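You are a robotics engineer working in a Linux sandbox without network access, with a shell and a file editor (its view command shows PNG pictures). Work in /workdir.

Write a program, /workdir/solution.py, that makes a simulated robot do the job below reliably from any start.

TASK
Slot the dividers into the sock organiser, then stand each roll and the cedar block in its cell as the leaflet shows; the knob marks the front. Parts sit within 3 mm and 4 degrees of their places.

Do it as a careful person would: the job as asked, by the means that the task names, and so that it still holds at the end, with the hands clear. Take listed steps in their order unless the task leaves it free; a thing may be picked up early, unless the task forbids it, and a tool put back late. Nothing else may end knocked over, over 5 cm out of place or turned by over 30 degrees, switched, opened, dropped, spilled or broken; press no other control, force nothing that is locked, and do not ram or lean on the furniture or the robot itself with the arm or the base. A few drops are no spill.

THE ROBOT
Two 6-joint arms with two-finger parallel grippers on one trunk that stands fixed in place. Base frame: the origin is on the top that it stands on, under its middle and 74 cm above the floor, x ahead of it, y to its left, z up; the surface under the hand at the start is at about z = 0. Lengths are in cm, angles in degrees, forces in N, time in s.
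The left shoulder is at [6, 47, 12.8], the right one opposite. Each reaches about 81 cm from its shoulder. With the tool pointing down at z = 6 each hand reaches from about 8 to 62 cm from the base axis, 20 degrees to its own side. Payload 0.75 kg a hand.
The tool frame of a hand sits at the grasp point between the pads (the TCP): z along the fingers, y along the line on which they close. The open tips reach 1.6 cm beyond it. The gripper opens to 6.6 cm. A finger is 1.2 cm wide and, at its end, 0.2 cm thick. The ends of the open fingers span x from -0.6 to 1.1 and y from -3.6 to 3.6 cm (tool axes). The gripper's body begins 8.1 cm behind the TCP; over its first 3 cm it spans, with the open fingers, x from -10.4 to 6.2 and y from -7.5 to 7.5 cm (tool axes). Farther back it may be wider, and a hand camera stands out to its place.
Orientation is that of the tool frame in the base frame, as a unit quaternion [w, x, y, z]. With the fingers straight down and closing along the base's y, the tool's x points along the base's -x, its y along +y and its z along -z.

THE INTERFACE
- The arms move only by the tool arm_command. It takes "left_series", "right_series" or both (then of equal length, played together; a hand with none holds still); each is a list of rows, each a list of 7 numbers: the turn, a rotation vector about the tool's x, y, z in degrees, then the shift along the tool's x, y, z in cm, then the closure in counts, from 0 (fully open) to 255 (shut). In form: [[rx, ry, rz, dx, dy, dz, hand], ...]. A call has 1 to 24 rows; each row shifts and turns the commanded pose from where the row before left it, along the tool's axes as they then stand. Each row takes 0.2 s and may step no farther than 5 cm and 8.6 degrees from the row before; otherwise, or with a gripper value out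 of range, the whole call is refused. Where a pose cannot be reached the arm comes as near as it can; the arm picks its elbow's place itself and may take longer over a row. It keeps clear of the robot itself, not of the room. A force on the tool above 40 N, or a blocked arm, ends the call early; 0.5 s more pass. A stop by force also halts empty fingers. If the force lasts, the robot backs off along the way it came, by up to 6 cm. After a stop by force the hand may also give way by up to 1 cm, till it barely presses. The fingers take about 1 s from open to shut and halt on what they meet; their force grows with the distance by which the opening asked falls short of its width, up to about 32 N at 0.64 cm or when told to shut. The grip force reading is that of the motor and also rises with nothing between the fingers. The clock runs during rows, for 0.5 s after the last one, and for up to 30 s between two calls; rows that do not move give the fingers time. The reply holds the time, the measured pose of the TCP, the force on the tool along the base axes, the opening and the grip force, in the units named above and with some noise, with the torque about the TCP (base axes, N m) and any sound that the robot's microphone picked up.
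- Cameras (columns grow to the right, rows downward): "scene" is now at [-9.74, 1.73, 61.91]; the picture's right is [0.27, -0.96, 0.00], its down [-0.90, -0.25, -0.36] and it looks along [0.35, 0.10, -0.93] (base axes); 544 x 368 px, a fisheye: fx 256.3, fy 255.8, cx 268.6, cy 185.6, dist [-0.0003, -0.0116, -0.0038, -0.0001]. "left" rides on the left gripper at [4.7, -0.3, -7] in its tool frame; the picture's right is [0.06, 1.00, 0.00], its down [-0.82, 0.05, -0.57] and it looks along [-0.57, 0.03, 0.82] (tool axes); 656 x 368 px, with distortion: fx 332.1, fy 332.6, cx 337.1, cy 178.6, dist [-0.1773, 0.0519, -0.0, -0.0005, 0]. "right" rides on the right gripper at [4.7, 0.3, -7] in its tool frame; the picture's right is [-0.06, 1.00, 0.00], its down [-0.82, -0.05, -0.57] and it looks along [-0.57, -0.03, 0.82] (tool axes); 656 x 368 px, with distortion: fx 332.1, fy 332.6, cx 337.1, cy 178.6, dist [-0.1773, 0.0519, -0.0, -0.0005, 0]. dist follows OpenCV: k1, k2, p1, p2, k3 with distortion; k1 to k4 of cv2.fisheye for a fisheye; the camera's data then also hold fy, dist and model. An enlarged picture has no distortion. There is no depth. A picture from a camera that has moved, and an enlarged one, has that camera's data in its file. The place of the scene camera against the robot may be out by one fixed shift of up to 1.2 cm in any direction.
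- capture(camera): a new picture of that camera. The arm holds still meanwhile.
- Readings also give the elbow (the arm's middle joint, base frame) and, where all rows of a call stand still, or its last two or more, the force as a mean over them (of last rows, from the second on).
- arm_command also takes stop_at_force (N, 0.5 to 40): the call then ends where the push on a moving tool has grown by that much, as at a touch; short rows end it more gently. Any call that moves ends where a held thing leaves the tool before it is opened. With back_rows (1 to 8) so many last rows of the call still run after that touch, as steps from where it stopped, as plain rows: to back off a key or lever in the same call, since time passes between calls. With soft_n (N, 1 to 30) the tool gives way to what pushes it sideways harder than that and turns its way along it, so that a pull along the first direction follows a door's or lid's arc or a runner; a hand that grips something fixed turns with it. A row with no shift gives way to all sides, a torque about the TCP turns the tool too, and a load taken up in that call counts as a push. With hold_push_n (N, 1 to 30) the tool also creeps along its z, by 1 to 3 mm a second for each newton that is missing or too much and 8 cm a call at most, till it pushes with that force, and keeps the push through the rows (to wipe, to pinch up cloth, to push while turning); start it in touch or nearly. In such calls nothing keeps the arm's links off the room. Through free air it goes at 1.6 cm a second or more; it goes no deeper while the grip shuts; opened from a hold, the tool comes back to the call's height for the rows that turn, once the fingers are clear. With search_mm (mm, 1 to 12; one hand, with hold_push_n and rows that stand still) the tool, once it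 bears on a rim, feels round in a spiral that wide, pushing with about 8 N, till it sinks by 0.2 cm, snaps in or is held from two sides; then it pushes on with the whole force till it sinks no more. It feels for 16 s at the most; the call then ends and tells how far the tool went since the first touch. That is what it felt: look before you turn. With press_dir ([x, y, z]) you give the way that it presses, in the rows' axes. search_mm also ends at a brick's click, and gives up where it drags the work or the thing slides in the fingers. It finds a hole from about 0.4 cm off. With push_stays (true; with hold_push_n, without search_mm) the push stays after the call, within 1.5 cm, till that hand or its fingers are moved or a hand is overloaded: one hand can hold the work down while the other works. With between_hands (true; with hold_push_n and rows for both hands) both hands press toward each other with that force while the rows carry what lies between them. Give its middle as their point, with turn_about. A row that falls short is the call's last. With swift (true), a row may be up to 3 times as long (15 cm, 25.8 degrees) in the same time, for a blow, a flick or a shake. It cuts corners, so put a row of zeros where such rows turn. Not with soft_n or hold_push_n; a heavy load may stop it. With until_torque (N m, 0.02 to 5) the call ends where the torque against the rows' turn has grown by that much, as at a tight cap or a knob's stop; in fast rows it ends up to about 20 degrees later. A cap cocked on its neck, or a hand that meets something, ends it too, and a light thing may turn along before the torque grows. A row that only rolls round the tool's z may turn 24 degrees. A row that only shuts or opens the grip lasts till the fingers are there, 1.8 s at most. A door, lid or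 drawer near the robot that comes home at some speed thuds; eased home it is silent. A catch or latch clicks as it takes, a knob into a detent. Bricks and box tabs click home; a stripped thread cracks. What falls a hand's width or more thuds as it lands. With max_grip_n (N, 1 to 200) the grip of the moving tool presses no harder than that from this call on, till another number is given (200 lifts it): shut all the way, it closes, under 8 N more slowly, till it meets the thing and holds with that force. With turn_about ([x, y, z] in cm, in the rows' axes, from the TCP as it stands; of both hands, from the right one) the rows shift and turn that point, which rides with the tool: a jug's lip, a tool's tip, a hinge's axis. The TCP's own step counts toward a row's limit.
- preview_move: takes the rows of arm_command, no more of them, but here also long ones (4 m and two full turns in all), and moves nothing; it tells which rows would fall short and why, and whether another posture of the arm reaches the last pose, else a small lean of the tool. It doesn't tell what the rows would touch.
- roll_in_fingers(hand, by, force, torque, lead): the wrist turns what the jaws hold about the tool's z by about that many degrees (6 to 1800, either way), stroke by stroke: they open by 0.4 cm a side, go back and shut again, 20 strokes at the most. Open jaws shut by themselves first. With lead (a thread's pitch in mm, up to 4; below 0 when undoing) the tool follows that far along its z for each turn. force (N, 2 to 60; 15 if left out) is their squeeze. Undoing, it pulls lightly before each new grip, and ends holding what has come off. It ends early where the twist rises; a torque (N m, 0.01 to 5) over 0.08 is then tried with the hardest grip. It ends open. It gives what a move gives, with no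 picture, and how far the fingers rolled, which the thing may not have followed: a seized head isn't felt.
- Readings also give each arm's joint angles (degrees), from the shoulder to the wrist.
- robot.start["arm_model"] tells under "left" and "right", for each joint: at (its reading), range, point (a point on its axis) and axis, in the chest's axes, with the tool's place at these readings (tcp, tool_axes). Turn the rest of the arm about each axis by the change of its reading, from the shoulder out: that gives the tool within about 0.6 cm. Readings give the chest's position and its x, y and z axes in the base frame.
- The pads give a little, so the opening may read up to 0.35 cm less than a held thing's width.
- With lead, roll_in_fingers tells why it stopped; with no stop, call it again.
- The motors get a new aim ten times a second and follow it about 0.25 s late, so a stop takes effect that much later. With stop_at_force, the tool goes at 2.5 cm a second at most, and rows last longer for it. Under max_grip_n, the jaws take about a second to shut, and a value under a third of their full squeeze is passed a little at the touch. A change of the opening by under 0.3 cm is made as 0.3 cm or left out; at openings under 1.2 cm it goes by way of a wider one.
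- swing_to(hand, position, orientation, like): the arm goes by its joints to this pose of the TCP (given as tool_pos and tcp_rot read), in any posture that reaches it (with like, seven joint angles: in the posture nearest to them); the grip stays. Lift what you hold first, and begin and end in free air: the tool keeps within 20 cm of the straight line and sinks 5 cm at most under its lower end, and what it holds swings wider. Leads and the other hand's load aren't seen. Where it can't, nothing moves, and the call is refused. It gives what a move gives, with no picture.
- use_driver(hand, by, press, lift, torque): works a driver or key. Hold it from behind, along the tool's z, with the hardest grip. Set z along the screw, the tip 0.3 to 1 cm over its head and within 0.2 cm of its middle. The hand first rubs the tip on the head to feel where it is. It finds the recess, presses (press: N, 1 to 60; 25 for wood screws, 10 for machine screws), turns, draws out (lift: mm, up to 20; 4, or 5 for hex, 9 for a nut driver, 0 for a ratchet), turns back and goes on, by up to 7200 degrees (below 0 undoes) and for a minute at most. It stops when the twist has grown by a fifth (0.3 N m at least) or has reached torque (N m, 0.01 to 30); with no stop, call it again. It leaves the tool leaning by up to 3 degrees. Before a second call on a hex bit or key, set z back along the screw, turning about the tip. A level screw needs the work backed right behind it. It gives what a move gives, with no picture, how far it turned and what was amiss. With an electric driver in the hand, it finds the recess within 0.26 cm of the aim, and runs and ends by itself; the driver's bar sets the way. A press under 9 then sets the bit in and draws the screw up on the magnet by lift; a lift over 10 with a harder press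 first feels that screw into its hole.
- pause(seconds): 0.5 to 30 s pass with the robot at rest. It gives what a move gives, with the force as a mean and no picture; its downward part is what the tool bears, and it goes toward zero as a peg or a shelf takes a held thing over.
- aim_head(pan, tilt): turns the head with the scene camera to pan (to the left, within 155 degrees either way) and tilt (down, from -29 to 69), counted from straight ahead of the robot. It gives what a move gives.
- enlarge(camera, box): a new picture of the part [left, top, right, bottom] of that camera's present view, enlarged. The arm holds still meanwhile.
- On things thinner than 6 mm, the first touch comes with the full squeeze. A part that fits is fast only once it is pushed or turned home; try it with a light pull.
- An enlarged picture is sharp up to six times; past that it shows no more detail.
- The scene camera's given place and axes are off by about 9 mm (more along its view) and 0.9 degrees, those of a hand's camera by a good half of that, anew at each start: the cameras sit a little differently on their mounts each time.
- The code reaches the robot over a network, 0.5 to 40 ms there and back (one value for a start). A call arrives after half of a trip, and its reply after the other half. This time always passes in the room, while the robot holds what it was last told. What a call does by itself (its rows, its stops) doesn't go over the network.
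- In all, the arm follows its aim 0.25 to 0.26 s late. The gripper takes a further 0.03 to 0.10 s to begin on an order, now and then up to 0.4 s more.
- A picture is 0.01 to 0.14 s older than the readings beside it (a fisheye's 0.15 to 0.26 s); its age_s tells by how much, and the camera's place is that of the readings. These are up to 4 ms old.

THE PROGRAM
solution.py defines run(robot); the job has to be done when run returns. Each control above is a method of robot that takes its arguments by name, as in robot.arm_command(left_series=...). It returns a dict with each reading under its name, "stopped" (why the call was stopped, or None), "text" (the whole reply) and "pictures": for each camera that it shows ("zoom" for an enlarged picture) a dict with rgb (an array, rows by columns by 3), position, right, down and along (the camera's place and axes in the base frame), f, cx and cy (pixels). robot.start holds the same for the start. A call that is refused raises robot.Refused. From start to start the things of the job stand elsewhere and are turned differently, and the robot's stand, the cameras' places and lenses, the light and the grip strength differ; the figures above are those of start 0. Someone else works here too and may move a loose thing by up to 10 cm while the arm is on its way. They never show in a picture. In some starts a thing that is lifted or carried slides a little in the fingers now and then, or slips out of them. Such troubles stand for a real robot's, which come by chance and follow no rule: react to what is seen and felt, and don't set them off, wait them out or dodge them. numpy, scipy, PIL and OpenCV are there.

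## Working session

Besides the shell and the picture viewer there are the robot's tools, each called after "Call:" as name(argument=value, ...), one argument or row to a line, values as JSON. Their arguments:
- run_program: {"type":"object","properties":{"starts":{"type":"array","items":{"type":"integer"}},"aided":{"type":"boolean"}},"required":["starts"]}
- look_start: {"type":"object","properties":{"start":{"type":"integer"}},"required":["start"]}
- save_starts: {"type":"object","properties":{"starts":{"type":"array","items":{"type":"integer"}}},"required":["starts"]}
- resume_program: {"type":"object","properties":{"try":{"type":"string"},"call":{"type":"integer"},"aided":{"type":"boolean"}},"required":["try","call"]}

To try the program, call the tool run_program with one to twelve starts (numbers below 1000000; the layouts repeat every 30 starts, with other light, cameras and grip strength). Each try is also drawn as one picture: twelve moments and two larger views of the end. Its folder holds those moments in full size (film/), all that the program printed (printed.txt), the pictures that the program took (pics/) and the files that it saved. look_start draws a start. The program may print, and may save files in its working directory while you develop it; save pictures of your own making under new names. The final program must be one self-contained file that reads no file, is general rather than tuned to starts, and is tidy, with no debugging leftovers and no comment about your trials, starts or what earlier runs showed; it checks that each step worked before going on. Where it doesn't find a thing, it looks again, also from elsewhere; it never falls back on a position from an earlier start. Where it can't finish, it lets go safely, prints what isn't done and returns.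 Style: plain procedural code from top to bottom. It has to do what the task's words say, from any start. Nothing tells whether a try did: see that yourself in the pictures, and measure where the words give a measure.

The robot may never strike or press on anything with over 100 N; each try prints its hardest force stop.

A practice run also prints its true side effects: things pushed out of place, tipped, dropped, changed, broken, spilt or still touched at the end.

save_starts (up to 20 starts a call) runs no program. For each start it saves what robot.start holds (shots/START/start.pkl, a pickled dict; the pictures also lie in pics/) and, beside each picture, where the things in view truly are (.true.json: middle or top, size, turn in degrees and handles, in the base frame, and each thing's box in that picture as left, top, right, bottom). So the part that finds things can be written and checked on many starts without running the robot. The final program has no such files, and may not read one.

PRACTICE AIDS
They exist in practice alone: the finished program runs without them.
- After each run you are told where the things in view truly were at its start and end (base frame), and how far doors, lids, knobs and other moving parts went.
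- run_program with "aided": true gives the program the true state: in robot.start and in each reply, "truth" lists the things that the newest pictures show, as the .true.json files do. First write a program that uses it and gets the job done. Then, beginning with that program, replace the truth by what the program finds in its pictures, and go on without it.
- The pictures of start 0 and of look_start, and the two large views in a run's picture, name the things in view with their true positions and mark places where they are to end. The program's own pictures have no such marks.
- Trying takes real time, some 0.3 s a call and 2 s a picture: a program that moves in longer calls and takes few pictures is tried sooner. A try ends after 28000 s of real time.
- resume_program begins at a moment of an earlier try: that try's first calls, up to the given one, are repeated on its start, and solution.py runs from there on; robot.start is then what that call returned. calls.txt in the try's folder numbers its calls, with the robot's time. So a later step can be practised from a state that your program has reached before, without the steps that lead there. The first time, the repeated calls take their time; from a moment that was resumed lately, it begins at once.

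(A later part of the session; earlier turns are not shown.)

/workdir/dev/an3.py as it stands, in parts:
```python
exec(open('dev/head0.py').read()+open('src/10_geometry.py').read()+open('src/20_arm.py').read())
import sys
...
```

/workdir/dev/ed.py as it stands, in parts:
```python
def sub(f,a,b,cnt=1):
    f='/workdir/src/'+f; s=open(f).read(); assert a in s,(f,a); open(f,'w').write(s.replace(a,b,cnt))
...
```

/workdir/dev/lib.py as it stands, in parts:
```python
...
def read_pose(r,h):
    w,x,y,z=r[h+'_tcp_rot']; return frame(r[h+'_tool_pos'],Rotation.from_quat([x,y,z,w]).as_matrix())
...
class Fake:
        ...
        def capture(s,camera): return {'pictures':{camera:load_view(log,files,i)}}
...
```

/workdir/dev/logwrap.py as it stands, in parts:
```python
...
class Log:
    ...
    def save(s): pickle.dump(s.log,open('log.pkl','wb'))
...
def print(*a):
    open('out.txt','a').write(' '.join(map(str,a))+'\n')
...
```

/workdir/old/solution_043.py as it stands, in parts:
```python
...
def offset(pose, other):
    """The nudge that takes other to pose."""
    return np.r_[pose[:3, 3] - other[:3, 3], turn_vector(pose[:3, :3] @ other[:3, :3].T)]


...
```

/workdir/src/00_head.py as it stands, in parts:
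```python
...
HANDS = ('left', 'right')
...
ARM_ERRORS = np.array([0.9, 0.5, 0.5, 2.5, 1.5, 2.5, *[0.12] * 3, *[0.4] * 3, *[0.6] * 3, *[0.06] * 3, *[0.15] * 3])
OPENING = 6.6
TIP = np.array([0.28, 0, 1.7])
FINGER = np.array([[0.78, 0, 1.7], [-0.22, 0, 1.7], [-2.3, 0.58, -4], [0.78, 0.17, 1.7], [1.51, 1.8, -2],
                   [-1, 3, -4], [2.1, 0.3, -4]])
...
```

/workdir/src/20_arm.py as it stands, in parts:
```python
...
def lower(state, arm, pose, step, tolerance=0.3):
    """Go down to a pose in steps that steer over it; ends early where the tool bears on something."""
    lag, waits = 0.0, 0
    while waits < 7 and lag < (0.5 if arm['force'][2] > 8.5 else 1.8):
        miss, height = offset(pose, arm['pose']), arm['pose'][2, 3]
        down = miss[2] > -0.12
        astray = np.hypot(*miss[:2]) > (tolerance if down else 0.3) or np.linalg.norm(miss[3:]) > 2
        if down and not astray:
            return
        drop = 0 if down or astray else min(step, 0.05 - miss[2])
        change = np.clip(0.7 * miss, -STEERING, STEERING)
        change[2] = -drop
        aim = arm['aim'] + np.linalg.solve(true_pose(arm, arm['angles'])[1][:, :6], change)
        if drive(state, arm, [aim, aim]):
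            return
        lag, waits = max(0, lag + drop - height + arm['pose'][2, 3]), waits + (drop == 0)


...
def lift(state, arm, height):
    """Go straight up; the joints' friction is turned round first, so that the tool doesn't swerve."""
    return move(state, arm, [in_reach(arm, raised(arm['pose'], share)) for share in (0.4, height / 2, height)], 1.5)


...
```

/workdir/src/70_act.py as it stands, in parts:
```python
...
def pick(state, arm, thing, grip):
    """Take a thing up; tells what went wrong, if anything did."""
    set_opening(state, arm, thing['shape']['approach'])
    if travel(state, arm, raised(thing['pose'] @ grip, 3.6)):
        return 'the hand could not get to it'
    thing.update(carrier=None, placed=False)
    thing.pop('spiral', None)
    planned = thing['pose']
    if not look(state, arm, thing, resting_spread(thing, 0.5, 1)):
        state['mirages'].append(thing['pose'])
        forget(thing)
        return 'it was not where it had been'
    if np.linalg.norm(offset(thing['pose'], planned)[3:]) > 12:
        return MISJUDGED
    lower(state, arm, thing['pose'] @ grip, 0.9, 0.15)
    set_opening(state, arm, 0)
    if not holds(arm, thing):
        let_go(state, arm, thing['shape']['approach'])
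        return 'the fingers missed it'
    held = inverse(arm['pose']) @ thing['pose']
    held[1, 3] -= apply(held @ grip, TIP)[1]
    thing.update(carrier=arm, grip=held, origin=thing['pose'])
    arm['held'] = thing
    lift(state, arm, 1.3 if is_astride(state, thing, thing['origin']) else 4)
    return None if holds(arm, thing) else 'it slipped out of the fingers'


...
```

```bash
cd /workdir && sed -n 440,515p runs/043_start134/calls.txt | tr '\n' ';' ; echo; grep -E "^=====|^RESULT" runs/044_start134/out.txt | cut -c1-170; ls runs/043_start134/pics | wc -l; ls runs/043_start134/pics | tr '\n' ' ' | cut -c1-3000; ls runs/043_start134/film
```

```text
440 580.1 s capture;441 580.1 s enlarge;442 582.0 s arm_command;443 583.0 s arm_command;444 583.9 s arm_command;445 584.8 s arm_command;446 585.8 s arm_command;447 586.7 s arm_command;448 586.8 s capture;449 586.8 s enlarge;450 588.5 s arm_command;451 589.4 s arm_command;452 590.3 s arm_command;453 591.3 s arm_command;454 592.2 s arm_command;455 593.2 s arm_command;456 594.9 s arm_command;457 594.9 s capture;458 595.0 s enlarge;459 598.0 s arm_command;460 603.4 s arm_command;461 608.7 s arm_command;462 609.7 s arm_command;463 609.7 s capture;464 609.8 s enlarge;465 610.9 s arm_command;466 611.8 s arm_command;467 612.8 s arm_command;468 613.7 s arm_command;469 614.6 s arm_command;470 615.7 s arm_command;471 617.2 s arm_command;472 618.8 s arm_command;473 620.5 s arm_command;474 623.7 s arm_command;475 623.7 s capture;476 624.3 s enlarge;477 624.6 s enlarge;478 624.7 s enlarge;479 624.7 s enlarge;480 624.7 s enlarge;481 632.9 s arm_command;482 635.9 s arm_command;483 635.9 s capture;484 636.0 s enlarge;485 637.1 s arm_command;486 638.1 s arm_command;487 639.0 s arm_command;488 640.0 s arm_command;489 641.6 s arm_command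;490 643.4 s arm_command;491 648.8 s arm_command;492 651.7 s arm_command;493 651.7 s capture;494 651.8 s enlarge;495 653.5 s arm_command;496 654.4 s arm_command;497 655.4 s arm_command;498 656.3 s arm_command;499 657.3 s arm_command;500 658.2 s arm_command;501 659.1 s arm_command;502 660.1 s arm_command;503 661.0 s arm_command;504 661.1 s capture;505 661.1 s enlarge;506 662.8 s arm_command;507 663.7 s arm_command;508 664.7 s arm_command;509 666.0 s arm_command;510 667.9 s arm_command;511 667.9 s capture;512 667.9 s enlarge;513 672.1 s arm_command;514 677.5 s arm_command;515 679.7 s arm_command;
===== 26 long l c3.2 al-3.5 ti5 yaw-92>-91 [35. 29.]>[36. -4.]
RESULT 68 None True long est [3.33 0.   3.28] lean 0.0 err [ 0.01  0.   -0.02] tilt 0
===== 68 long l c2.5 al-3.5 ti0 yaw-91>-91 [39. 29.]>[29. -4.]
RESULT 120 None True long est [-3.33  0.    3.28] lean 0.0 err [ 0.04 -0.1  -0.02] tilt 0
===== 120 short l c13.1 al0.8 ti-10 yaw-91>179 [23. 29.]>[33. -2.]
RESULT 162 None False short est [-0.03  1.57  5.65] lean 0.3 err [ 0.04 -0.13 -0.15] tilt 0
===== 162 short r c2.0 al0.0 ti0 yaw-2>-1 [33. -2.]>[ 32. -11.]
RESULT 207 None True short est [-0.   -7.    3.28] lean 0.0 err [-0.13 -0.   -0.02] tilt 0
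===== 216 short l c5.4 al0.0 ti-10 yaw-91>179 [27. 29.]>[33. -4.]
RESULT 269 None True short est [0.   0.   3.28] lean 0.0 err [-0.03  0.   -0.02] tilt 1
===== 269 short l c2.7 al0.0 ti0 yaw-91>-1 [31. 29.]>[33.  3.]
RESULT 324 None True short est [0.   7.   3.28] lean 0.0 err [-0.02  0.   -0.02] tilt 0
===== 334 white r c2.8 al0.0 ti15 yaw15>44 [ 30. -43.]>[39. -1.]
RESULT 367 None True white est [6.59 3.55 4.39] lean 0.0 err [-0.04 -0.05 -0.01] tilt 0
===== 367 white r c8.3 al0.0 ti30 yaw15>44 [ 38. -27.]>[40.  6.]
RESULT 399 None True white est [ 6.72 10.46  4.38] lean 0.1 err [-0.01 -0.04 -0.02] tilt 0
===== 399 black r c1.4 al0.0 ti5 yaw0>44 [ 38. -43.]>[33. -0.]
RESULT 432 None True black est [-0.11  3.42  4.37] lean 0.1 err [-0.03 -0.08 -0.03] tilt 0
===== 432 black r c9.1 al0.0 ti-20 yaw75>-151 [ 21. -34.]>[33.  7.]
RESULT 466 None True black est [-0.09 10.52  4.38] lean 0.0 err [-0.01 -0.08 -0.02] tilt 0
===== 466 yellow r c3.3 al0.0 ti-10 yaw0>14 [ 21. -43.]>[26. -0.]
RESULT 499 None True yellow est [-6.65  3.54  4.39] lean 0.3 err [ 0.03 -0.06 -0.01] tilt 0
===== 499 green r c8.3 al0.0 ti20 yaw15>14 [ 38. -35.]>[26.  7.]
RESULT 531 None True green est [-6.69 10.5   4.38] lean 0.0 err [-0.01 -0.1  -0.02] tilt 0
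===== 531 cedar r c1.6 al0.0 ti-5 yaw30>29 [ 30. -35.]>[26. -7.]
RESULT 561 None True cedar est [-6.74 -3.46  4.29] lean 0.0 err [ 0.03  0.04 -0.01] tilt 0
===== 561 purple r c0.8 al0.0 ti0 yaw45>44 [ 22. -26.]>[ 32. -14.]
RESULT 590 None True purple est [ -0.04 -10.5    4.6 ] lean 0.1 err [ 0.04  0.   -0.  ] tilt 0
===== 590 red r c1.6 al0.0 ti5 yaw30>-1 [ 30. -27.]>[ 39. -15.]
RESULT 619 None True red est [  6.69 -10.62   4.59] lean 0.2 err [-0.03 -0.02 -0.01] tilt 0
368
000_left.json 000_left.png 000_right.json 000_right.png 000_scene.json 000_scene.png 005_scene.json 005_scene.png 006_zoom.json 006_zoom.png 007_zoom.json 007_zoom.png 008_zoom.json 008_zoom.png 009_zoom.json 009_zoom.png 010_zoom.json 010_zoom.png 014_right.json 014_right.png 018_right.json 018_right.png 024_left.json 024_left.png 028_left.json 028_left.png 032_zoom.json 032_zoom.png 036_left.json 036_left.png 037_zoom.json 037_zoom.png 049_left.json 049_left.png 050_zoom.json 050_zoom.png 059_left.json 059_left.png 060_zoom.json 060_zoom.png 068_left.json 068_left.png 069_zoom.json 069_zoom.png 080_left.json 080_left.png 081_zoom.json 081_zoom.png 086_left.json 086_left.png 087_zoom.json 087_zoom.png 099_left.json 099_left.png 100_zoom.json 100_zoom.png 111_left.json 111_left.png 112_zoom.json 112_zoom.png 114_left.json 114_left.png 115_zoom.json 115_zoom.png 126_left.json 126_left.png 127_zoom.json 127_zoom.png 132_left.json 132_left.png 133_zoom.json 133_zoom.png 148_left.json 148_left.png 149_zoom.json 149_zoom.png 162_left.json 162_left.png 163_zoom.json 163_zoom.png 168_left.json 168_left.png 169_zoom.json 169_zoom.png 173_left.json 173_left.png 174_zoom.json 174_zoom.png 182_right.json 182_right.png 183_zoom.json 183_zoom.png 198_right.json 198_right.png 199_zoom.json 199_zoom.png 207_right.json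 207_right.png 208_zoom.json 208_zoom.png 212_right.json 212_right.png 213_zoom.json 213_zoom.png 218_right.json 218_right.png 219_zoom.json 219_zoom.png 224_scene.json 224_scene.png 225_zoom.json 225_zoom.png 226_zoom.json 226_zoom.png 227_zoom.json 227_zoom.png 228_zoom.json 228_zoom.png 229_zoom.json 229_zoom.png 232_left.json 232_left.png 233_zoom.json 233_zoom.png 247_left.json 247_left.png 248_zoom.json 248_zoom.png 260_left.json 260_left.png 261_zoom.json 261_zoom.png 264_left.json 264_left.png 265_zoom.json 265_zoom.png 275_left.json 275_left.png 276_zoom.json 276_zoom.png 280_left.json 280_left.png 281_zoom.json 281_zoom.png 286_left.json 286_left.png 287_zoom.json 287_zoom.png 290_left.json 290_left.png 291_zoom.json 291_zoom.png 298_left.json 298_left.png 299_zoom.json 299_zoom.png 306_left.json 306_left.png 307_zoom.json 307_zoom.png 321_left.json 321_left.png 322_zoom.json 322_zoom.png 329_left.json 329_left.png 330_zoom.json 330_zoom.png 337_left.json 337_left.png 338_zoom.json 338_zoom.png 344_left.json 344_left.png 345_zoom.json 345_zoom.png 349_left.json 349_left.png 350_zoom.json 350_zoom.png 355_left.json 355_left.png 356_zoom.json 356_zoom.png 361_scene.json 361_scene.png 362_zoom.json 362_zoom.png 363_zoom.json 363_zoom.png 364_zoom.json 364_zoom.png 365_zoom.json 365_zoom.png 366_zoom.json 366_zoom.png 369_right.json 369_right.png 370_zoom.json 370_zoom.png 381_right.json 381_right.png 382_zoom.json 382_zoom.png 389_right.json 389_right.png 390_zoom.json 390_zoom.png 398_right.json 398_right.png 399_zoom.json 399_zoom.png 404_right.json 404_right.png 405_zoom.json 405_zoom.png 414_right.json 414_right.png 415_zoom.json 415_zoo
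00_0s.png
01_49s.png
02_75s.png
03_114s.png
04_164s.png
05_229s.png
06_279s.png
07_387s.png
08_530s.png
09_657s.png
10_732s.png
11_812s.png
```

```bash
cd /workdir && cat dev/sync.py; ls runs/043_start134/pics/*.png | sed 's/.*\///' | awk -F_ '$1>=440 && $1<=530' | tr '\n' ' '; python3 - <<'E'
import json,glob
for f in sorted(glob.glob('/workdir/runs/043_start134/pics/*.json')):
    n=int(f.split('/')[-1][:3])
    if 465<=n<=520 and 'right' in f:
        print(f[-16:],json.load(open(f)))
E
```

```text
exec(open('dev/lib.py').read())
for d in sys.argv[1:]:
    log=pickle.load(open(d+'/log.pkl','rb')); print('##',d)
    cmd={h:read_pose(log[0][2],h) for h in HANDS}; was={h:0 for h in HANDS}
    for i,(n,k,r) in enumerate(log):
        if n!='arm_command': continue
        for h in HANDS:
            for row in k.get(h+'_series',[]): cmd[h]=cmd[h]@frame(row[3:6],turn(row[:3]))
            if h+'_series' not in k: continue
            if r['stopped']: cmd[h]=read_pose(r,h)
            o=offset(read_pose(r,h),cmd[h]); bad=np.linalg.norm(o[:3])>2.2 or np.linalg.norm(o[3:])>4
            extra=[l for l in r['text'].split('\n') if 'short' in l or 'near' in l or 'clear' in l or 'reach' in l]
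            if (bad and was[h]<2) or extra and not 'divider' in extra[0]:
                print(i,h[0],o.round(1),np.round(r[h+'_joint angles'])[JOINTS],r[h+'_ft_force'],[e[:160] for e in extra if 'divider' not in e])
            was[h]=was[h]+1 if bad else 0
448_right.png 449_zoom.png 458_right.png 459_zoom.png 465_right.png 466_zoom.png 471_right.png 472_zoom.png 482_right.png 483_zoom.png 490_right.png 491_zoom.png 500_right.png 501_zoom.png 506_right.png 507_zoom.png 519_scene.png 520_zoom.png 521_zoom.png 522_zoom.png 523_zoom.png 524_zoom.png 527_right.png 528_zoom.png s/465_right.json {'position': [28.97, -3.45, 18.31], 'right': [-0.6374, 0.7697, 0.0365], 'down': [0.6136, 0.4784, 0.6281], 'along': [0.466, 0.4228, -0.7772], 'f': 332.1, 'cx': 337.1, 'cy': 178.6, 'fy': 332.6, 'dist': [-0.1773, 0.0519, -0.0, -0.0005, 0], 'model': 'radial', 'age_s': 0.019}
s/471_right.json {'position': [21.53, -35.01, 19.0], 'right': [-0.943, 0.3327, 0.0087], 'down': [0.3221, 0.9059, 0.2749], 'along': [0.0836, 0.262, -0.9614], 'f': 332.1, 'cx': 337.1, 'cy': 178.6, 'fy': 332.6, 'dist': [-0.1773, 0.0519, -0.0, -0.0005, 0], 'model': 'radial', 'age_s': 0.044}
s/482_right.json {'position': [34.56, 7.64, 21.74], 'right': [0.4253, -0.9047, -0.024], 'down': [-0.8577, -0.4113, 0.3086], 'along': [-0.289, -0.1107, -0.9509], 'f': 332.1, 'cx': 337.1, 'cy': 178.6, 'fy': 332.6, 'dist': [-0.1773, 0.0519, -0.0, -0.0005, 0], 'model': 'radial', 'age_s': 0.031}
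s/490_right.json {'position': [34.49, 7.23, 17.73], 'right': [0.4153, -0.9085, -0.0464], 'down': [-0.866, -0.4105, 0.2853], 'along': [-0.2783, -0.0783, -0.9573], 'f': 332.1, 'cx': 337.1, 'cy': 178.6, 'fy': 332.6, 'dist': [-0.1773, 0.0519, -0.0, -0.0005, 0], 'model': 'radial', 'age_s': 0.034}
s/500_right.json {'position': [34.62, 7.46, 19.17], 'right': [0.4159, -0.9089, -0.0301], 'down': [-0.8655, -0.4058, 0.2938], 'along': [-0.2792, -0.0961, -0.9554], 'f': 332.1, 'cx': 337.1, 'cy': 178.6, 'fy': 332.6, 'dist': [-0.1773, 0.0519, -0.0, -0.0005, 0], 'model': 'radial', 'age_s': 0.018}
s/506_right.json {'position': [19.5, -41.82, 18.54], 'right': [0.0788, 0.9963, 0.0322], 'down': [0.9113, -0.0851, 0.403], 'along': [0.4043, -0.0025, -0.9146], 'f': 332.1, 'cx': 337.1, 'cy': 178.6, 'fy': 332.6, 'dist': [-0.1773, 0.0519, -0.0, -0.0005, 0], 'model': 'radial', 'age_s': 0.021}
```

```bash
cd /workdir && python3 - <<'E'
from PIL import Image
d='runs/043_start134/pics/'
ims=[Image.open(d+n).convert('RGB') for n in ('506_right.png','507_zoom.png','527_right.png','528_zoom.png')]
print([i.size for i in ims])
W=660;H=460
o=Image.new('RGB',(2*W,2*H))
for k,i in enumerate(ims):
    i.thumbnail((W,H)); o.paste(i,((k%2)*W,(k//2)*H))
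o.save('/tmp/m134.png')
E
```

```text
[(656, 368), (544, 544), (656, 368), (544, 544)]
```

View /tmp/m134.png

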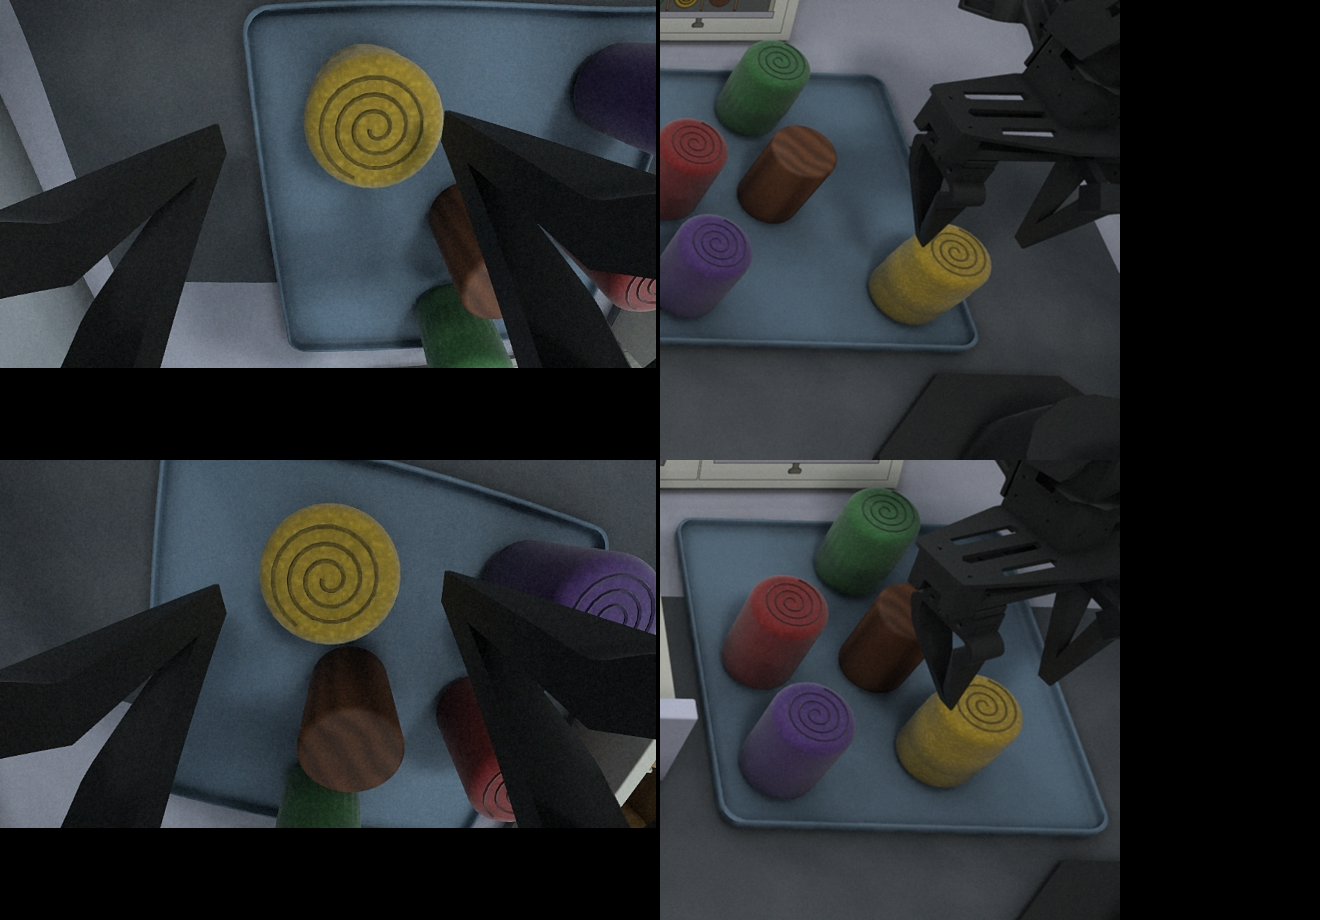

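```bash
cd /workdir && cat > solution.py <<'E'
def run(robot):
    print(robot.start['stopped'])
    print(robot.start['text'])
    r = robot.capture(camera='right')
    for t in r.get('truth', []):
        print(t['name'], t.get('centre'))
    robot.capture(camera='scene')
E
```

```text
(no output)
```

Call:
resume_program(
  try="043_start134",
  call=469,
  aided=true,
)

```text
start 134: the program ran to its end; ended at 615 s after 2 calls; force stops 0; side effects: sd roll is still touched; picture: runs/045_start134/film.png
truly, at the start (base frame, cm): sock organiser middle [31.5, -3.0, 4.4], turned -90.0 degrees; long divider middle [38.0, 30.0, 2.9], turned -90.0 degrees; long divider middle [34.0, 30.0, 2.9], turned -90.0 degrees; short divider middle [30.0, 30.0, 2.9], turned -90.0 degrees; short divider middle [26.0, 30.0, 2.9], turned -90.0 degrees; short divider middle [22.0, 30.0, 2.9], turned -90.0 degrees; sock roll middle [30.5, -42.2, 4.0], turned -90.0 degrees; sock roll middle [38.7, -25.8, 4.0], turned -90.0 degrees; sock roll middle [22.3, -34.0, 4.0], turned -90.0 degrees; sock roll middle [38.7, -42.2, 4.0], turned -90.0 degrees; sock roll middle [38.7, -34.0, 4.0], turned -90.0 degrees; sock roll middle [22.3, -42.2, 4.0], turned -90.0 degrees; rolled tie middle [30.5, -25.8, 4.2], turned -90.0 degrees; rolled tie middle [22.3, -25.8, 4.2], turned -90.0 degrees; cedar block middle [30.5, -34.0, 3.9], turned -90.0 degrees; sock tray middle [30.5, -34.0, 0.6], turned -90.0 degrees
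truly, at the end (base frame, cm): sock organiser middle [31.5, -3.0, 4.4], turned -90.0 degrees; long divider middle [29.3, -3.1, 3.3], turned -90.0 degrees; long divider middle [36.0, -3.1, 3.3], turned -90.0 degrees; short divider middle [32.7, 3.9, 3.3], turned 0.0 degrees; short divider middle [32.7, -3.1, 3.3], turned 180.0 degrees; short divider middle [32.7, -10.1, 3.3], turned 180.0 degrees; sock roll middle [39.4, 0.6, 4.4], turned -61.0 degrees; sock roll middle [39.3, 7.6, 4.4], turned -60.0 degrees; sock roll middle [32.7, 7.5, 4.4], turned 44.0 degrees; sock roll middle [32.6, 0.5, 4.4], turned -47.0 degrees; sock roll middle [38.7, -34.0, 4.0], turned -90.0 degrees; sock roll middle [23.4, -36.7, 4.0], turned -89.0 degrees; rolled tie middle [30.5, -25.8, 4.2], turned -90.0 degrees; rolled tie middle [22.3, -25.8, 4.2], turned -90.0 degrees; cedar block middle [30.5, -34.0, 3.9], turned -90.0 degrees; sock tray middle [30.5, -34.0, 0.6], turned -90.0 degrees
truly, parts that move: socket bar switch turns from -6 (shut) to 6 (open) degrees: -6 at the start, -6 to -6 on the way, -6 at the end
None
time_s: 614.6
left_tool_pos: [30.92, 41.53, 24.27]
left_tcp_rot: [0.02, -0.016, 1.0, 0.017]
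left_ft_force: [0.0, 1.0, -0.7]
left_moment: [-0.02, -0.01, 0.0]
left_gripper_width: 1.6
left_gripper_force: 0.0
left_joint angles: [14.3, -20.7, 0.0, 108.3, -2.4, 90.7, 16.0]
left_elbow: [1.12, 48.2, 43.0]
right_tool_pos: [23.32, -40.58, 9.23]
right_tcp_rot: [-0.092, 0.007, 0.996, 0.015]
right_ft_force: [2.1, -1.0, 11.9]
right_moment: [0.14, 0.24, 0.09]
right_gripper_width: 6.55
right_gripper_force: 0.1
right_joint angles: [15.5, -20.0, 0.0, 138.2, 4.7, 71.7, 14.4]
right_elbow: [1.5, -48.2, 42.99]
right joints allow a turn about the tool's z of: [160.0, -190.0]
chest position: [0.01, 0.01, 12.8]
chest axes: [[1.0, 0.0, 0.0001], [0.0, 1.0, -0.0001], [-0.0001, 0.0001, 1.0]]
head pan, tilt: [-0.1, 58.0]
sock organiser [31.5, -3.0, 4.4]
long divider [29.3, -3.1, 3.3]
long divider [36.0, -3.1, 3.3]
short divider [32.7, 3.9, 3.3]
short divider [32.7, -3.1, 3.3]
short divider [32.7, -10.1, 3.3]
sock roll [39.4, 0.6, 4.4]
sock roll [39.3, 7.6, 4.4]
sock roll [32.7, 7.5, 4.4]
sock roll [32.6, 0.5, 4.4]
sock roll [38.7, -34.0, 4.0]
sock roll [23.4, -36.7, 4.0]
rolled tie [30.5, -25.8, 4.2]
rolled tie [22.3, -25.8, 4.2]
cedar block [30.5, -34.0, 3.9]
sock tray [30.5, -34.0, 0.6]
```

```bash
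cd /workdir && cp old/solution_043.py solution.py
```

```text
(no output)
```

```bash
cd /workdir && cat > solution.py <<'E'
def run(robot):
    print(robot.start['stopped'])
    print(robot.start['text'])
E
```

```text
(no output)
```

Call:
resume_program(
  try="043_start134",
  call=470,
)

```text
start 134: the program ran to its end; ended at 616 s after 0 calls; force stops 1, the hardest at 41 N; side effects: sd roll is still touched; picture: runs/046_start134/film.png
truly, at the start (base frame, cm): sock organiser middle [31.5, -3.0, 4.4], turned -90.0 degrees; long divider middle [38.0, 30.0, 2.9], turned -90.0 degrees; long divider middle [34.0, 30.0, 2.9], turned -90.0 degrees; short divider middle [30.0, 30.0, 2.9], turned -90.0 degrees; short divider middle [26.0, 30.0, 2.9], turned -90.0 degrees; short divider middle [22.0, 30.0, 2.9], turned -90.0 degrees; sock roll middle [30.5, -42.2, 4.0], turned -90.0 degrees; sock roll middle [38.7, -25.8, 4.0], turned -90.0 degrees; sock roll middle [22.3, -34.0, 4.0], turned -90.0 degrees; sock roll middle [38.7, -42.2, 4.0], turned -90.0 degrees; sock roll middle [38.7, -34.0, 4.0], turned -90.0 degrees; sock roll middle [22.3, -42.2, 4.0], turned -90.0 degrees; rolled tie middle [30.5, -25.8, 4.2], turned -90.0 degrees; rolled tie middle [22.3, -25.8, 4.2], turned -90.0 degrees; cedar block middle [30.5, -34.0, 3.9], turned -90.0 degrees; sock tray middle [30.5, -34.0, 0.6], turned -90.0 degrees
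truly, at the end (base frame, cm): sock organiser middle [31.5, -3.0, 4.4], turned -90.0 degrees; long divider middle [29.3, -3.1, 3.3], turned -90.0 degrees; long divider middle [36.0, -3.1, 3.3], turned -90.0 degrees; short divider middle [32.7, 3.9, 3.3], turned 0.0 degrees; short divider middle [32.7, -3.1, 3.3], turned 180.0 degrees; short divider middle [32.7, -10.1, 3.3], turned 180.0 degrees; sock roll middle [39.4, 0.6, 4.4], turned -61.0 degrees; sock roll middle [39.3, 7.6, 4.4], turned -60.0 degrees; sock roll middle [32.7, 7.5, 4.4], turned 44.0 degrees; sock roll middle [32.6, 0.5, 4.4], turned -47.0 degrees; sock roll middle [38.7, -34.0, 4.0], turned -90.0 degrees; sock roll middle [23.5, -36.6, 4.0], turned -88.0 degrees; rolled tie middle [30.5, -25.8, 4.2], turned -90.0 degrees; rolled tie middle [22.3, -25.8, 4.2], turned -90.0 degrees; cedar block middle [30.5, -34.0, 3.9], turned -90.0 degrees; sock tray middle [30.5, -34.0, 0.6], turned -90.0 degrees
stopped in row 2 (right hand): the force on the tool passed its limit at 41 N (the readings are from after the stop); the commanded pose is now the measured one
time_s: 615.7
left_tool_pos: [30.92, 41.53, 24.27]
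left_tcp_rot: [0.02, -0.016, 1.0, 0.017]
left_ft_force: [0.1, 1.0, -0.7]
left_moment: [-0.02, -0.01, 0.0]
left_gripper_width: 1.6
left_gripper_force: 0.0
left_joint angles: [14.3, -20.7, 0.0, 108.3, -2.4, 90.7, 16.0]
left_elbow: [1.12, 48.2, 43.0]
right_tool_pos: [23.5, -40.53, 9.2]
right_tcp_rot: [-0.087, -0.008, 0.996, 0.02]
right_ft_force: [-1.7, -2.6, 5.4]
right_moment: [0.35, -0.01, 0.06]
right_gripper_width: 6.54
right_gripper_force: 0.1
right_joint angles: [15.2, -20.1, 0.0, 138.3, 5.0, 71.1, 12.3]
right_elbow: [1.5, -48.2, 42.99]
right joints allow a turn about the tool's z of: [160.0, -180.0]
chest position: [0.01, 0.01, 12.8]
chest axes: [[1.0, 0.0, 0.0001], [0.0, 1.0, -0.0001], [-0.0001, 0.0001, 1.0]]
head pan, tilt: [-0.1, 58.0]
stops so far: 1, the hardest at 41 N
stopped in row 2 (right hand): the force on the tool passed its limit at 41 N (the readings are from after the stop); the commanded pose is now the measured one
```

Call:
resume_program(
  try="043_start134",
  call=471,
)

```text
start 134: the program ran to its end; ended at 617 s after 0 calls; force stops 1, the hardest at 41 N; side effects: none; picture: runs/047_start134/film.png
truly, at the start (base frame, cm): sock organiser middle [31.5, -3.0, 4.4], turned -90.0 degrees; long divider middle [38.0, 30.0, 2.9], turned -90.0 degrees; long divider middle [34.0, 30.0, 2.9], turned -90.0 degrees; short divider middle [30.0, 30.0, 2.9], turned -90.0 degrees; short divider middle [26.0, 30.0, 2.9], turned -90.0 degrees; short divider middle [22.0, 30.0, 2.9], turned -90.0 degrees; sock roll middle [30.5, -42.2, 4.0], turned -90.0 degrees; sock roll middle [38.7, -25.8, 4.0], turned -90.0 degrees; sock roll middle [22.3, -34.0, 4.0], turned -90.0 degrees; sock roll middle [38.7, -42.2, 4.0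], turned -90.0 degrees; sock roll middle [38.7, -34.0, 4.0], turned -90.0 degrees; sock roll middle [22.3, -42.2, 4.0], turned -90.0 degrees; rolled tie middle [30.5, -25.8, 4.2], turned -90.0 degrees; rolled tie middle [22.3, -25.8, 4.2], turned -90.0 degrees; cedar block middle [30.5, -34.0, 3.9], turned -90.0 degrees; sock tray middle [30.5, -34.0, 0.6], turned -90.0 degrees
truly, at the end (base frame, cm): sock organiser middle [31.5, -3.0, 4.4], turned -90.0 degrees; long divider middle [29.3, -3.1, 3.3], turned -90.0 degrees; long divider middle [36.0, -3.1, 3.3], turned -90.0 degrees; short divider middle [32.7, 3.9, 3.3], turned 0.0 degrees; short divider middle [32.7, -3.1, 3.3], turned 180.0 degrees; short divider middle [32.7, -10.1, 3.3], turned 180.0 degrees; sock roll middle [39.4, 0.6, 4.4], turned -61.0 degrees; sock roll middle [39.3, 7.6, 4.4], turned -60.0 degrees; sock roll middle [32.7, 7.5, 4.4], turned 44.0 degrees; sock roll middle [32.6, 0.5, 4.4], turned -47.0 degrees; sock roll middle [38.7, -34.0, 4.0], turned -90.0 degrees; sock roll middle [23.4, -36.5, 4.0], turned -89.0 degrees; rolled tie middle [30.5, -25.8, 4.2], turned -90.0 degrees; rolled tie middle [22.3, -25.8, 4.2], turned -90.0 degrees; cedar block middle [30.5, -34.0, 3.9], turned -90.0 degrees; sock tray middle [30.5, -34.0, 0.6], turned -90.0 degrees
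None
time_s: 617.2
left_tool_pos: [30.92, 41.53, 24.27]
left_tcp_rot: [0.02, -0.016, 1.0, 0.017]
left_ft_force: [0.0, 1.0, -0.7]
left_mean force: [-0.07, -0.1, 0.02]
left_moment: [-0.01, 0.03, 0.01]
left_gripper_width: 1.6
left_gripper_force: 0.0
left_joint angles: [14.3, -20.7, 0.0, 108.3, -2.4, 90.7, 16.0]
left_elbow: [1.12, 48.2, 42.98]
right_tool_pos: [23.61, -40.41, 9.29]
right_tcp_rot: [-0.085, -0.005, 0.996, 0.022]
right_ft_force: [1.2, 0.9, 3.0]
right_mean force: [0.93, 0.23, 4.04]
right_moment: [0.0, 0.25, 0.01]
right_gripper_width: 0.0
right_gripper_force: 13.8
right_joint angles: [15.3, -20.1, 0.0, 138.1, 5.2, 71.0, 12.6]
right_elbow: [1.39, -48.32, 43.0]
right joints allow a turn about the tool's z of: [160.0, -180.0]
chest position: [0.01, 0.01, 12.8]
chest axes: [[1.0, 0.0, 0.0], [0.0, 1.0, 0.0], [0.0, 0.0, 1.0]]
head pan, tilt: [-0.1, 58.0]
stops so far: 1, the hardest at 41 N
```

```bash
cd /workdir && cp old/solution_043.py solution.py
```

```text
(no output)
```

```bash
cd /workdir && cat dev/hooks.py | head -120; cat dev/ed.py; cat build.sh; cat > /tmp/f1.py <<'E'
exec(open('dev/lib.py').read())
rows=[]
for d in sorted(glob.glob('runs/04[0-4]_start*')):
    try: log=pickle.load(open(d+'/log.pkl','rb'))
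    except Exception: continue
    for i in range(2,len(log)):
        n,k,r=log[i]
        if n!='arm_command': continue
        for h in HANDS:
            s=k.get(h+'_series')
            if not s or len(s)>3 or s[0][6]>200 or log[i-1][0]!='arm_command': continue
            p=log[i-1][2]
            R=read_pose(p,h)[:3,:3]
            dz=sum((R@np.array(x[3:6]))[2] for x in s)
            if dz<-0.3:
                rows.append((dz,r[h+'_tool_pos'][2]-p[h+'_tool_pos'][2],r[h+'_ft_force'][2],r[h+'_tool_pos'][2]))
a=np.array(rows); print(len(a)); print(np.percentile(a[:,2],[1,10,50,90,95,99,100])); print((a[:,2]>8.5).mean()); print(a[np.argsort(-a[:,2])[:15]])
E
python3 /tmp/f1.py
```

```text
_fit=fit; _n=[0]; DBG={'save':True}
def overlay(view,things,scenery,scale=1.0):
    im=cv2.resize(np.ascontiguousarray(view['rgb'][:,:,::-1]),None,fx=scale,fy=scale,interpolation=cv2.INTER_CUBIC)
    for k,t in enumerate(things):
        r=visible_edges(view,t,scenery)
        for a in project(view,view['camera']['pose'],r[:,0]):
            cv2.circle(im,tuple((((a+.5)*scale-.5)*8).astype(int).tolist()),5,[(0,0,255),(0,255,0),(255,255,0),(255,0,255),(0,255,255)][k%5],-1,cv2.LINE_AA,3)
    return im
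def now(): return len(DBG['state']['robot'].log)
def fit(views,things,scenery,free,guesses=120):
    old=[b['pose'].copy() for b,_ in free]
    c=_fit(views,things,scenery,free,guesses); _n[0]+=1
    if len(views)<3:
        print(f'  fit@{now()}',' '.join(f"{t.get('kind',t.get('name'))[:3]}:{t['seen']}/{t['support']:.2f}" for t in things),'|',' '.join(f"{b.get('name',b.get('kind','cam'))[:3]}{offset(b['pose'],o)}" for (b,_),o in list(zip(free,old))[:3]))
        for i,v in enumerate(views): cv2.imwrite(f'fit{now():04d}_{i}.jpg',overlay(v,things,scenery),[1,88])
    return c
def truth_of(state,thing):
    """truth of thing relative to the organiser, from the newest reply"""
    if 'pose' not in thing: return 'no pose'
    mine=inverse(state['organiser']['pose'])@thing['pose']; s=f"{thing['kind']} est {mine[:3,3]} lean {lean_of(mine):.1f}"
    T=next((r['truth'] for _,_,r in state['robot'].log[::-1] if r.get('truth')),None)
    if T is None: return s
    o=next(t for _,_,r in state['robot'].log[::-1] for t in r.get('truth',[]) if t['name']=='sock organiser')
    O=level(*o['centre'][:2],0,o['yaw']+90)@level(1.175,0,0)
    t=min(T,key=lambda t:np.linalg.norm(apply(inverse(O),t['centre'])-mine[:3,3])+(t['name']=='sock organiser')*9)
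    return s+f" err {mine[:3,3]-apply(inverse(O),t['centre'])} tilt {t.get('tilt')}"
def wrap(name,after=None,before=None):
    f=globals()[name]
    def g(*a,**k):
        b=before(*a) if before else None
        r=f(*a,**k)
        if after: after(r,b,*a)
        return r
    globals()[name]=g
def _snap(state,arm,thing,spread):
    pickle.dump(({k:v for k,v in state.items() if k!='robot'},arm,thing,spread),open(f'look{now():04d}.pkl','wb'))
    return thing['grip'] if thing.get('carrier') is arm else None
wrap('take_readings',None,lambda state,r:DBG.update(state=state))
wrap('look',lambda r,b,state,arm,thing,sp:print('look' if r else 'LOOKFAIL',now(),truth_of(state,thing),f"sup {thing['support']:.2f}",'' if b is None else f"slid {offset(thing['grip'],b)[[0,2,4]]}"),_snap)
for _name in ('plan_step','plan_rescue'): wrap(_name,lambda r,b,state,thing:print('=====',now(),thing['kind'],describe(r) if r else None))
wrap('transfer',lambda r,b,state,thing:print('RESULT',now(),r,thing.get('placed'),truth_of(state,thing)))
wrap('lower',lambda r,b,state,arm,pose,*a:print('  lowered',now(),offset(arm['pose'],pose),arm['force']))
wrap('rate',lambda r,b,state,views,thing:print('  rate',truth_of(state,thing),round(float(r),2)))
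wrap('survey',lambda r,b,state:print('SURVEY',now(),r,'lost',[t['kind'] for t in state['things'] if 'pose' not in t]))
for _name in ('straighten','put_back','hand_view'): wrap(_name,None,lambda *a,_name=_name:print(_name.upper(),now()))
def sub(f,a,b,cnt=1):
    f='/workdir/src/'+f; s=open(f).read(); assert a in s,(f,a); open(f,'w').write(s.replace(a,b,cnt))
def between(f,a,b,new):
    f='/workdir/src/'+f; s=open(f).read(); i=s.index(a); j=s.index(b,i) if b else len(s); open(f,'w').write(s[:i]+new+s[j:])
#!/bin/bash
# usage: build.sh extra files...
cd /workdir; cat src/*.py "$@" > solution.py; python -c "import ast;ast.parse(open('solution.py').read())"
1024
[ 0.02  3.5   4.9   5.8   6.    6.4  21.3 ]
0.0029296875
[[-0.82 -0.38 21.3   3.72]
 [-0.9  -0.55 15.    5.13]
 [-0.86 -0.57 14.    4.45]
 [-0.67 -0.57  8.1   5.2 ]
 [-0.9  -0.85  7.1   7.86]
 [-0.89 -0.81  6.6   7.14]
 [-0.9  -0.9   6.6   7.66]
 [-0.89 -0.95  6.6   8.34]
 [-0.9  -0.95  6.5   5.62]
 [-0.83 -0.85  6.4   4.84]
 [-0.89 -0.84  6.4   5.65]
 [-0.91 -0.9   6.4   5.66]
 [-0.89 -0.94  6.4   9.25]
 [-0.89 -0.92  6.4   6.43]
 [-0.64 -0.62  6.4   6.97]]
```

```bash
cd /workdir && cat > /tmp/f2.py <<'E'
import glob,re,numpy as np
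out=[]
for d in sorted(glob.glob('runs/03[0-9]_start*')+glob.glob('runs/04[0-4]_start*')):
    try: L=open(d+'/out.txt').read().split('\n')
    except Exception: continue
    last=None
    for l in L:
        if l.startswith('====='): last=l; first=True
        if l.startswith('  lowered') and last and first:
            first=False
            v=[float(x) for x in re.findall(r'-?\d+\.?\d*',l)]
            out.append([v[3],v[9],np.hypot(v[1],v[2]),d,last[:70],None])
        if l.startswith('RESULT') and out and out[-1][5] is None and not first: out[-1][5]=l[:50]
print(len(out))
for o in sorted(out,key=lambda o:-o[0])[:14]: print(o)
print()
for o in sorted(out,key=lambda o:-o[1])[:12]: print(o)
E
python3 /tmp/f2.py
```

```text
543
[7.68, 9.8, np.float64(0.8013114251026251), 'runs/039_start0', '===== 329 red r c1.0 al0.0 ti0 yaw91>76 [13. -4.]>[39. -8.]', 'RESULT 346 it slipped out of the fingers None no p']
[3.42, 5.0, np.float64(0.15264337522473748), 'runs/040_start0', '===== 52 yellow r c1.9 al0.5 ti50 yaw20>76 [ 15. -37.]>[13. 24.]', 'RESULT 60 the fingers missed it False yellow est [']
[2.45, 6.1, np.float64(0.10816653826391967), 'runs/040_start22', '===== 549 white r c2.3 al0.5 ti50 yaw-54>74 [ 23. -37.]>[17. 25.]', 'RESULT 560 the fingers missed it False white est [']
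[2.39, 4.3, np.float64(0.05), 'runs/040_start0', '===== 67 yellow r c1.7 al0.5 ti50 yaw19>76 [ 16. -36.]>[13. 24.]', 'RESULT 76 the fingers missed it False yellow est [']
[1.44, 15.0, np.float64(0.14866068747318506), 'runs/040_start13', '===== 265 black r c1.9 al0.5 ti55 yaw36>61 [ 17. -19.]>[17. 25.]', 'RESULT 300 None False black est [-18.9  21.9   3.6']
[0.68, 6.0, np.float64(0.38118237105091834), 'runs/039_start0', '===== 447 cedar r c10.8 al-0.5 ti-60 yaw117>-104 [13. -5.]>[13. -4.]', 'RESULT 488 None False cedar est [-18.97  -5.91   3']
[0.39, 21.3, np.float64(0.15033296378372907), 'runs/041_start7', '===== 176 purple r c7.2 al-0.6 ti-55 yaw64>151 [ 17. -36.]>[ 18. -19.]', 'RESULT 209 None False purple est [-18.99 -22.     ']
[0.26, 14.0, np.float64(0.1835755975068582), 'runs/040_start5', '===== 178 purple r c3.0 al0.5 ti55 yaw31>60 [ 20. -30.]>[18. 26.]', 'RESULT 192 it did not get over its place None no p']
[0.12, 4.5, np.float64(0.05830951894845301), 'runs/031_start44', '===== 108 short l c13.1 al0.8 ti-10 yaw-90>180 [21. 30.]>[31. -2.]', 'RESULT 149 None False short est [-0.02  1.46  5.64']
[0.11, 5.6, np.float64(0.1), 'runs/030_start100', '===== 161 short l c5.3 al-0.8 ti-15 yaw-90>-0 [26. 34.]>[33.  1.]', 'RESULT 215 None True short est [0.   0.   3.28] le']
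[0.11, 3.8, np.float64(0.11180339887498948), 'runs/031_start100', '===== 428 white l c1.6 al0.0 ti0 yaw-90>-75 [14. -4.]>[39. 12.]', 'RESULT 459 None True white est [ 6.69 10.49  4.41]']
[0.11, 4.5, np.float64(0.08), 'runs/031_start44', '===== 549 purple r c0.8 al0.0 ti0 yaw60>60 [ 21. -26.]>[ 31. -14.]', 'RESULT 577 None True purple est [  0.11 -10.46   4']
[0.11, 5.2, np.float64(0.07071067811865477), 'runs/039_start22', '===== 816 red r c2.4 al0.0 ti10 yaw14>14 [42. -8.]>[43. -8.]', 'RESULT 846 None False red est [  6.07 -10.27   4.5']
[0.11, 0.2, np.float64(0.0282842712474619), 'runs/042_start51', '===== 159 short r c3.9 al0.0 ti10 yaw-0>-0 [37.  1.]>[37. -5.]', 'RESULT 195 None True short est [ 0.   -7.    3.28]']

[0.39, 21.3, np.float64(0.15033296378372907), 'runs/041_start7', '===== 176 purple r c7.2 al-0.6 ti-55 yaw64>151 [ 17. -36.]>[ 18. -19.]', 'RESULT 209 None False purple est [-18.99 -22.     ']
[1.44, 15.0, np.float64(0.14866068747318506), 'runs/040_start13', '===== 265 black r c1.9 al0.5 ti55 yaw36>61 [ 17. -19.]>[17. 25.]', 'RESULT 300 None False black est [-18.9  21.9   3.6']
[0.26, 14.0, np.float64(0.1835755975068582), 'runs/040_start5', '===== 178 purple r c3.0 al0.5 ti55 yaw31>60 [ 20. -30.]>[18. 26.]', 'RESULT 192 it did not get over its place None no p']
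[7.68, 9.8, np.float64(0.8013114251026251), 'runs/039_start0', '===== 329 red r c1.0 al0.0 ti0 yaw91>76 [13. -4.]>[39. -8.]', 'RESULT 346 it slipped out of the fingers None no p']
[0.06, 8.1, np.float64(0.10816653826391967), 'runs/040_start22', '===== 55 black r c3.6 al0.5 ti55 yaw21>59 [ 19. -25.]>[17. 25.]', 'RESULT 90 None False black est [-18.92  22.02   3.']
[-0.31, 6.7, np.float64(0.03605551275463989), 'runs/030_start100', '===== 303 white l c2.5 al0.0 ti0 yaw-75>-75 [39.  5.]>[39.  5.]', 'RESULT 335 None True white est [6.67 3.46 4.42] le']
[0.08, 6.6, np.float64(0.0848528137423857), 'runs/031_start103', '===== 634 cedar r c1.6 al0.0 ti0 yaw30>30 [ 34. -29.]>[30. -1.]', 'RESULT 667 None True cedar est [-6.65 -3.53  4.29]']
[0.04, 6.6, np.float64(0.05), 'runs/040_start22', '===== 461 red l c8.5 al0.0 ti-5 yaw-61>-76 [17. 25.]>[17.  3.]', 'RESULT 490 None False red est [-19.06  -0.03   3.8']
[0.01, 6.4, np.float64(0.022360679774997897), 'runs/031_start47', '===== 323 white r c8.8 al0.0 ti30 yaw45>45 [ 35. -37.]>[44.  5.]', 'RESULT 359 None True white est [6.76 3.44 4.38] le']
[-0.02, 6.4, np.float64(0.1216552506059644), 'runs/041_start26', '===== 309 cedar l c1.6 al0.0 ti0 yaw-60>-15 [12. 17.]>[25. -2.]', 'RESULT 341 None True cedar est [-6.66 -3.46  4.28]']
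[-0.07, 6.4, np.float64(0.06403124237432849), 'runs/042_start52', '===== 258 short l c2.9 al0.0 ti0 yaw-91>-1 [37. 33.]>[38.  8.]', 'RESULT 312 None True short est [-0.    7.    3.28]']
[-0.16, 6.3, np.float64(0.07), 'runs/030_start100', '===== 432 black r c8.3 al0.0 ti-10 yaw45>90 [ 22. -30.]>[14. -5.]', 'RESULT 464 None False black est [-18.97  -6.1    3']
```

```bash
cd /workdir && python3 - <<'E'
exec(open('dev/ed.py').read())
sub('20_arm.py',"""    while waits < 7 and lag < (0.5 if arm['force'][2] > 8.5 else 1.8):
""","""    while waits < 7 and lag < (0.5 if arm['force'][2] > BEARING else 1.8):
        if arm['force'][2] > BEARING and not arm['held']:
            step = 0.25
""")
sub('00_head.py',"OPENING = 6.6\n","OPENING = 6.6\nBEARING = 8.5\n")
sub('70_act.py',"""    lower(state, arm, thing['pose'] @ grip, 0.9, 0.15)
""","""    lower(state, arm, thing['pose'] @ grip, 0.9, 0.15)
    if offset(arm['pose'], thing['pose'] @ grip)[2] > 1:
        lift(state, arm, 4)
        return 'the fingers met something on the way down'
""")
E
./build.sh && diff old/solution_043.py solution.py; cp solution.py old/solution_048.py; cp -r src old/src_048
```

```text
21a22
> BEARING = 8.5
275c276,278
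<     while waits < 7 and lag < (0.5 if arm['force'][2] > 8.5 else 1.8):
---
>     while waits < 7 and lag < (0.5 if arm['force'][2] > BEARING else 1.8):
>         if arm['force'][2] > BEARING and not arm['held']:
>             step = 0.25
1252a1256,1258
>     if offset(arm['pose'], thing['pose'] @ grip)[2] > 1:
>         lift(state, arm, 4)
>         return 'the fingers met something on the way down'
```

Call:
run_program(
  starts=[134],
)

```text
start 134: the program ran to its end; ended at 796 s after 628 calls; force stops 0; side effects: none; picture: runs/048_start134/film.png
truly, at the start (base frame, cm): sock organiser middle [31.5, -3.0, 4.4], turned -90.0 degrees; long divider middle [38.0, 30.0, 2.9], turned -90.0 degrees; long divider middle [34.0, 30.0, 2.9], turned -90.0 degrees; short divider middle [30.0, 30.0, 2.9], turned -90.0 degrees; short divider middle [26.0, 30.0, 2.9], turned -90.0 degrees; short divider middle [22.0, 30.0, 2.9], turned -90.0 degrees; sock roll middle [30.5, -42.2, 4.0], turned -90.0 degrees; sock roll middle [38.7, -25.8, 4.0], turned -90.0 degrees; sock roll middle [22.3, -34.0, 4.0], turned -90.0 degrees; sock roll middle [38.7, -42.2, 4.0], turned -90.0 degrees; sock roll middle [38.7, -34.0, 4.0], turned -90.0 degrees; sock roll middle [22.3, -42.2, 4.0], turned -90.0 degrees; rolled tie middle [30.5, -25.8, 4.2], turned -90.0 degrees; rolled tie middle [22.3, -25.8, 4.2], turned -90.0 degrees; cedar block middle [30.5, -34.0, 3.9], turned -90.0 degrees; sock tray middle [30.5, -34.0, 0.6], turned -90.0 degrees
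truly, at the end (base frame, cm): sock organiser middle [31.5, -3.0, 4.4], turned -90.0 degrees; long divider middle [29.4, -3.0, 3.3], turned -90.0 degrees; long divider middle [36.1, -2.9, 3.3], turned -90.0 degrees; short divider middle [32.7, 4.1, 3.3], turned 0.0 degrees; short divider middle [32.7, -3.0, 3.3], turned -180.0 degrees; short divider middle [32.7, -10.0, 3.3], turned -180.0 degrees; sock roll middle [39.5, 0.6, 4.4], turned -61.0 degrees; sock roll middle [39.3, 7.6, 4.4], turned -61.0 degrees; sock roll middle [32.7, 7.6, 4.4], turned 44.0 degrees; sock roll middle [32.7, 0.5, 4.4], turned -46.0 degrees; sock roll middle [26.1, 7.5, 4.4], turned -91.0 degrees; sock roll middle [26.1, 0.5, 4.4], turned -77.0 degrees; rolled tie middle [39.3, -13.5, 4.6], turned -61.0 degrees; rolled tie middle [32.6, -13.6, 4.6], turned -91.0 degrees; cedar block middle [26.0, -6.5, 4.3], turned -91.0 degrees; sock tray middle [30.5, -34.0, 0.6], turned -90.0 degrees
truly, parts that move: socket bar switch turns from -6 (shut) to 6 (open) degrees: -6 at the start, -6 to -6 on the way, -6 at the end
Done: all dividers and rolls are in their places.
```

```bash
cd /workdir && sed -n 445,490p runs/048_start134/calls.txt | awk '{printf "%s:%s:%s ",$1,$2,substr($4,1,3)}'
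```

```text
445:583.8:arm 446:584.9:arm 447:585.8:arm 448:586.7:arm 449:586.8:cap 450:586.8:enl 451:588.5:arm 452:589.4:arm 453:590.4:arm 454:591.3:arm 455:592.3:arm 456:593.2:arm 457:594.1:arm 458:595.1:arm 459:596.8:arm 460:596.9:cap 461:596.9:enl 462:600.0:arm 463:605.4:arm 464:610.7:arm 465:611.5:arm 466:611.5:cap 467:611.5:enl 468:612.6:arm 469:613.5:arm 470:614.5:arm 471:615.4:arm 472:617.1:arm 473:618.8:arm 474:624.3:arm 475:628.4:arm 476:628.5:cap 477:628.5:enl 478:630.2:arm 479:631.1:arm 480:632.0:arm 481:633.0:arm 482:633.9:arm 483:634.9:arm 484:635.8:arm 485:636.7:arm 486:637.7:arm 487:638.6:arm 488:638.6:cap 489:638.7:enl 490:640.3:arm 
```

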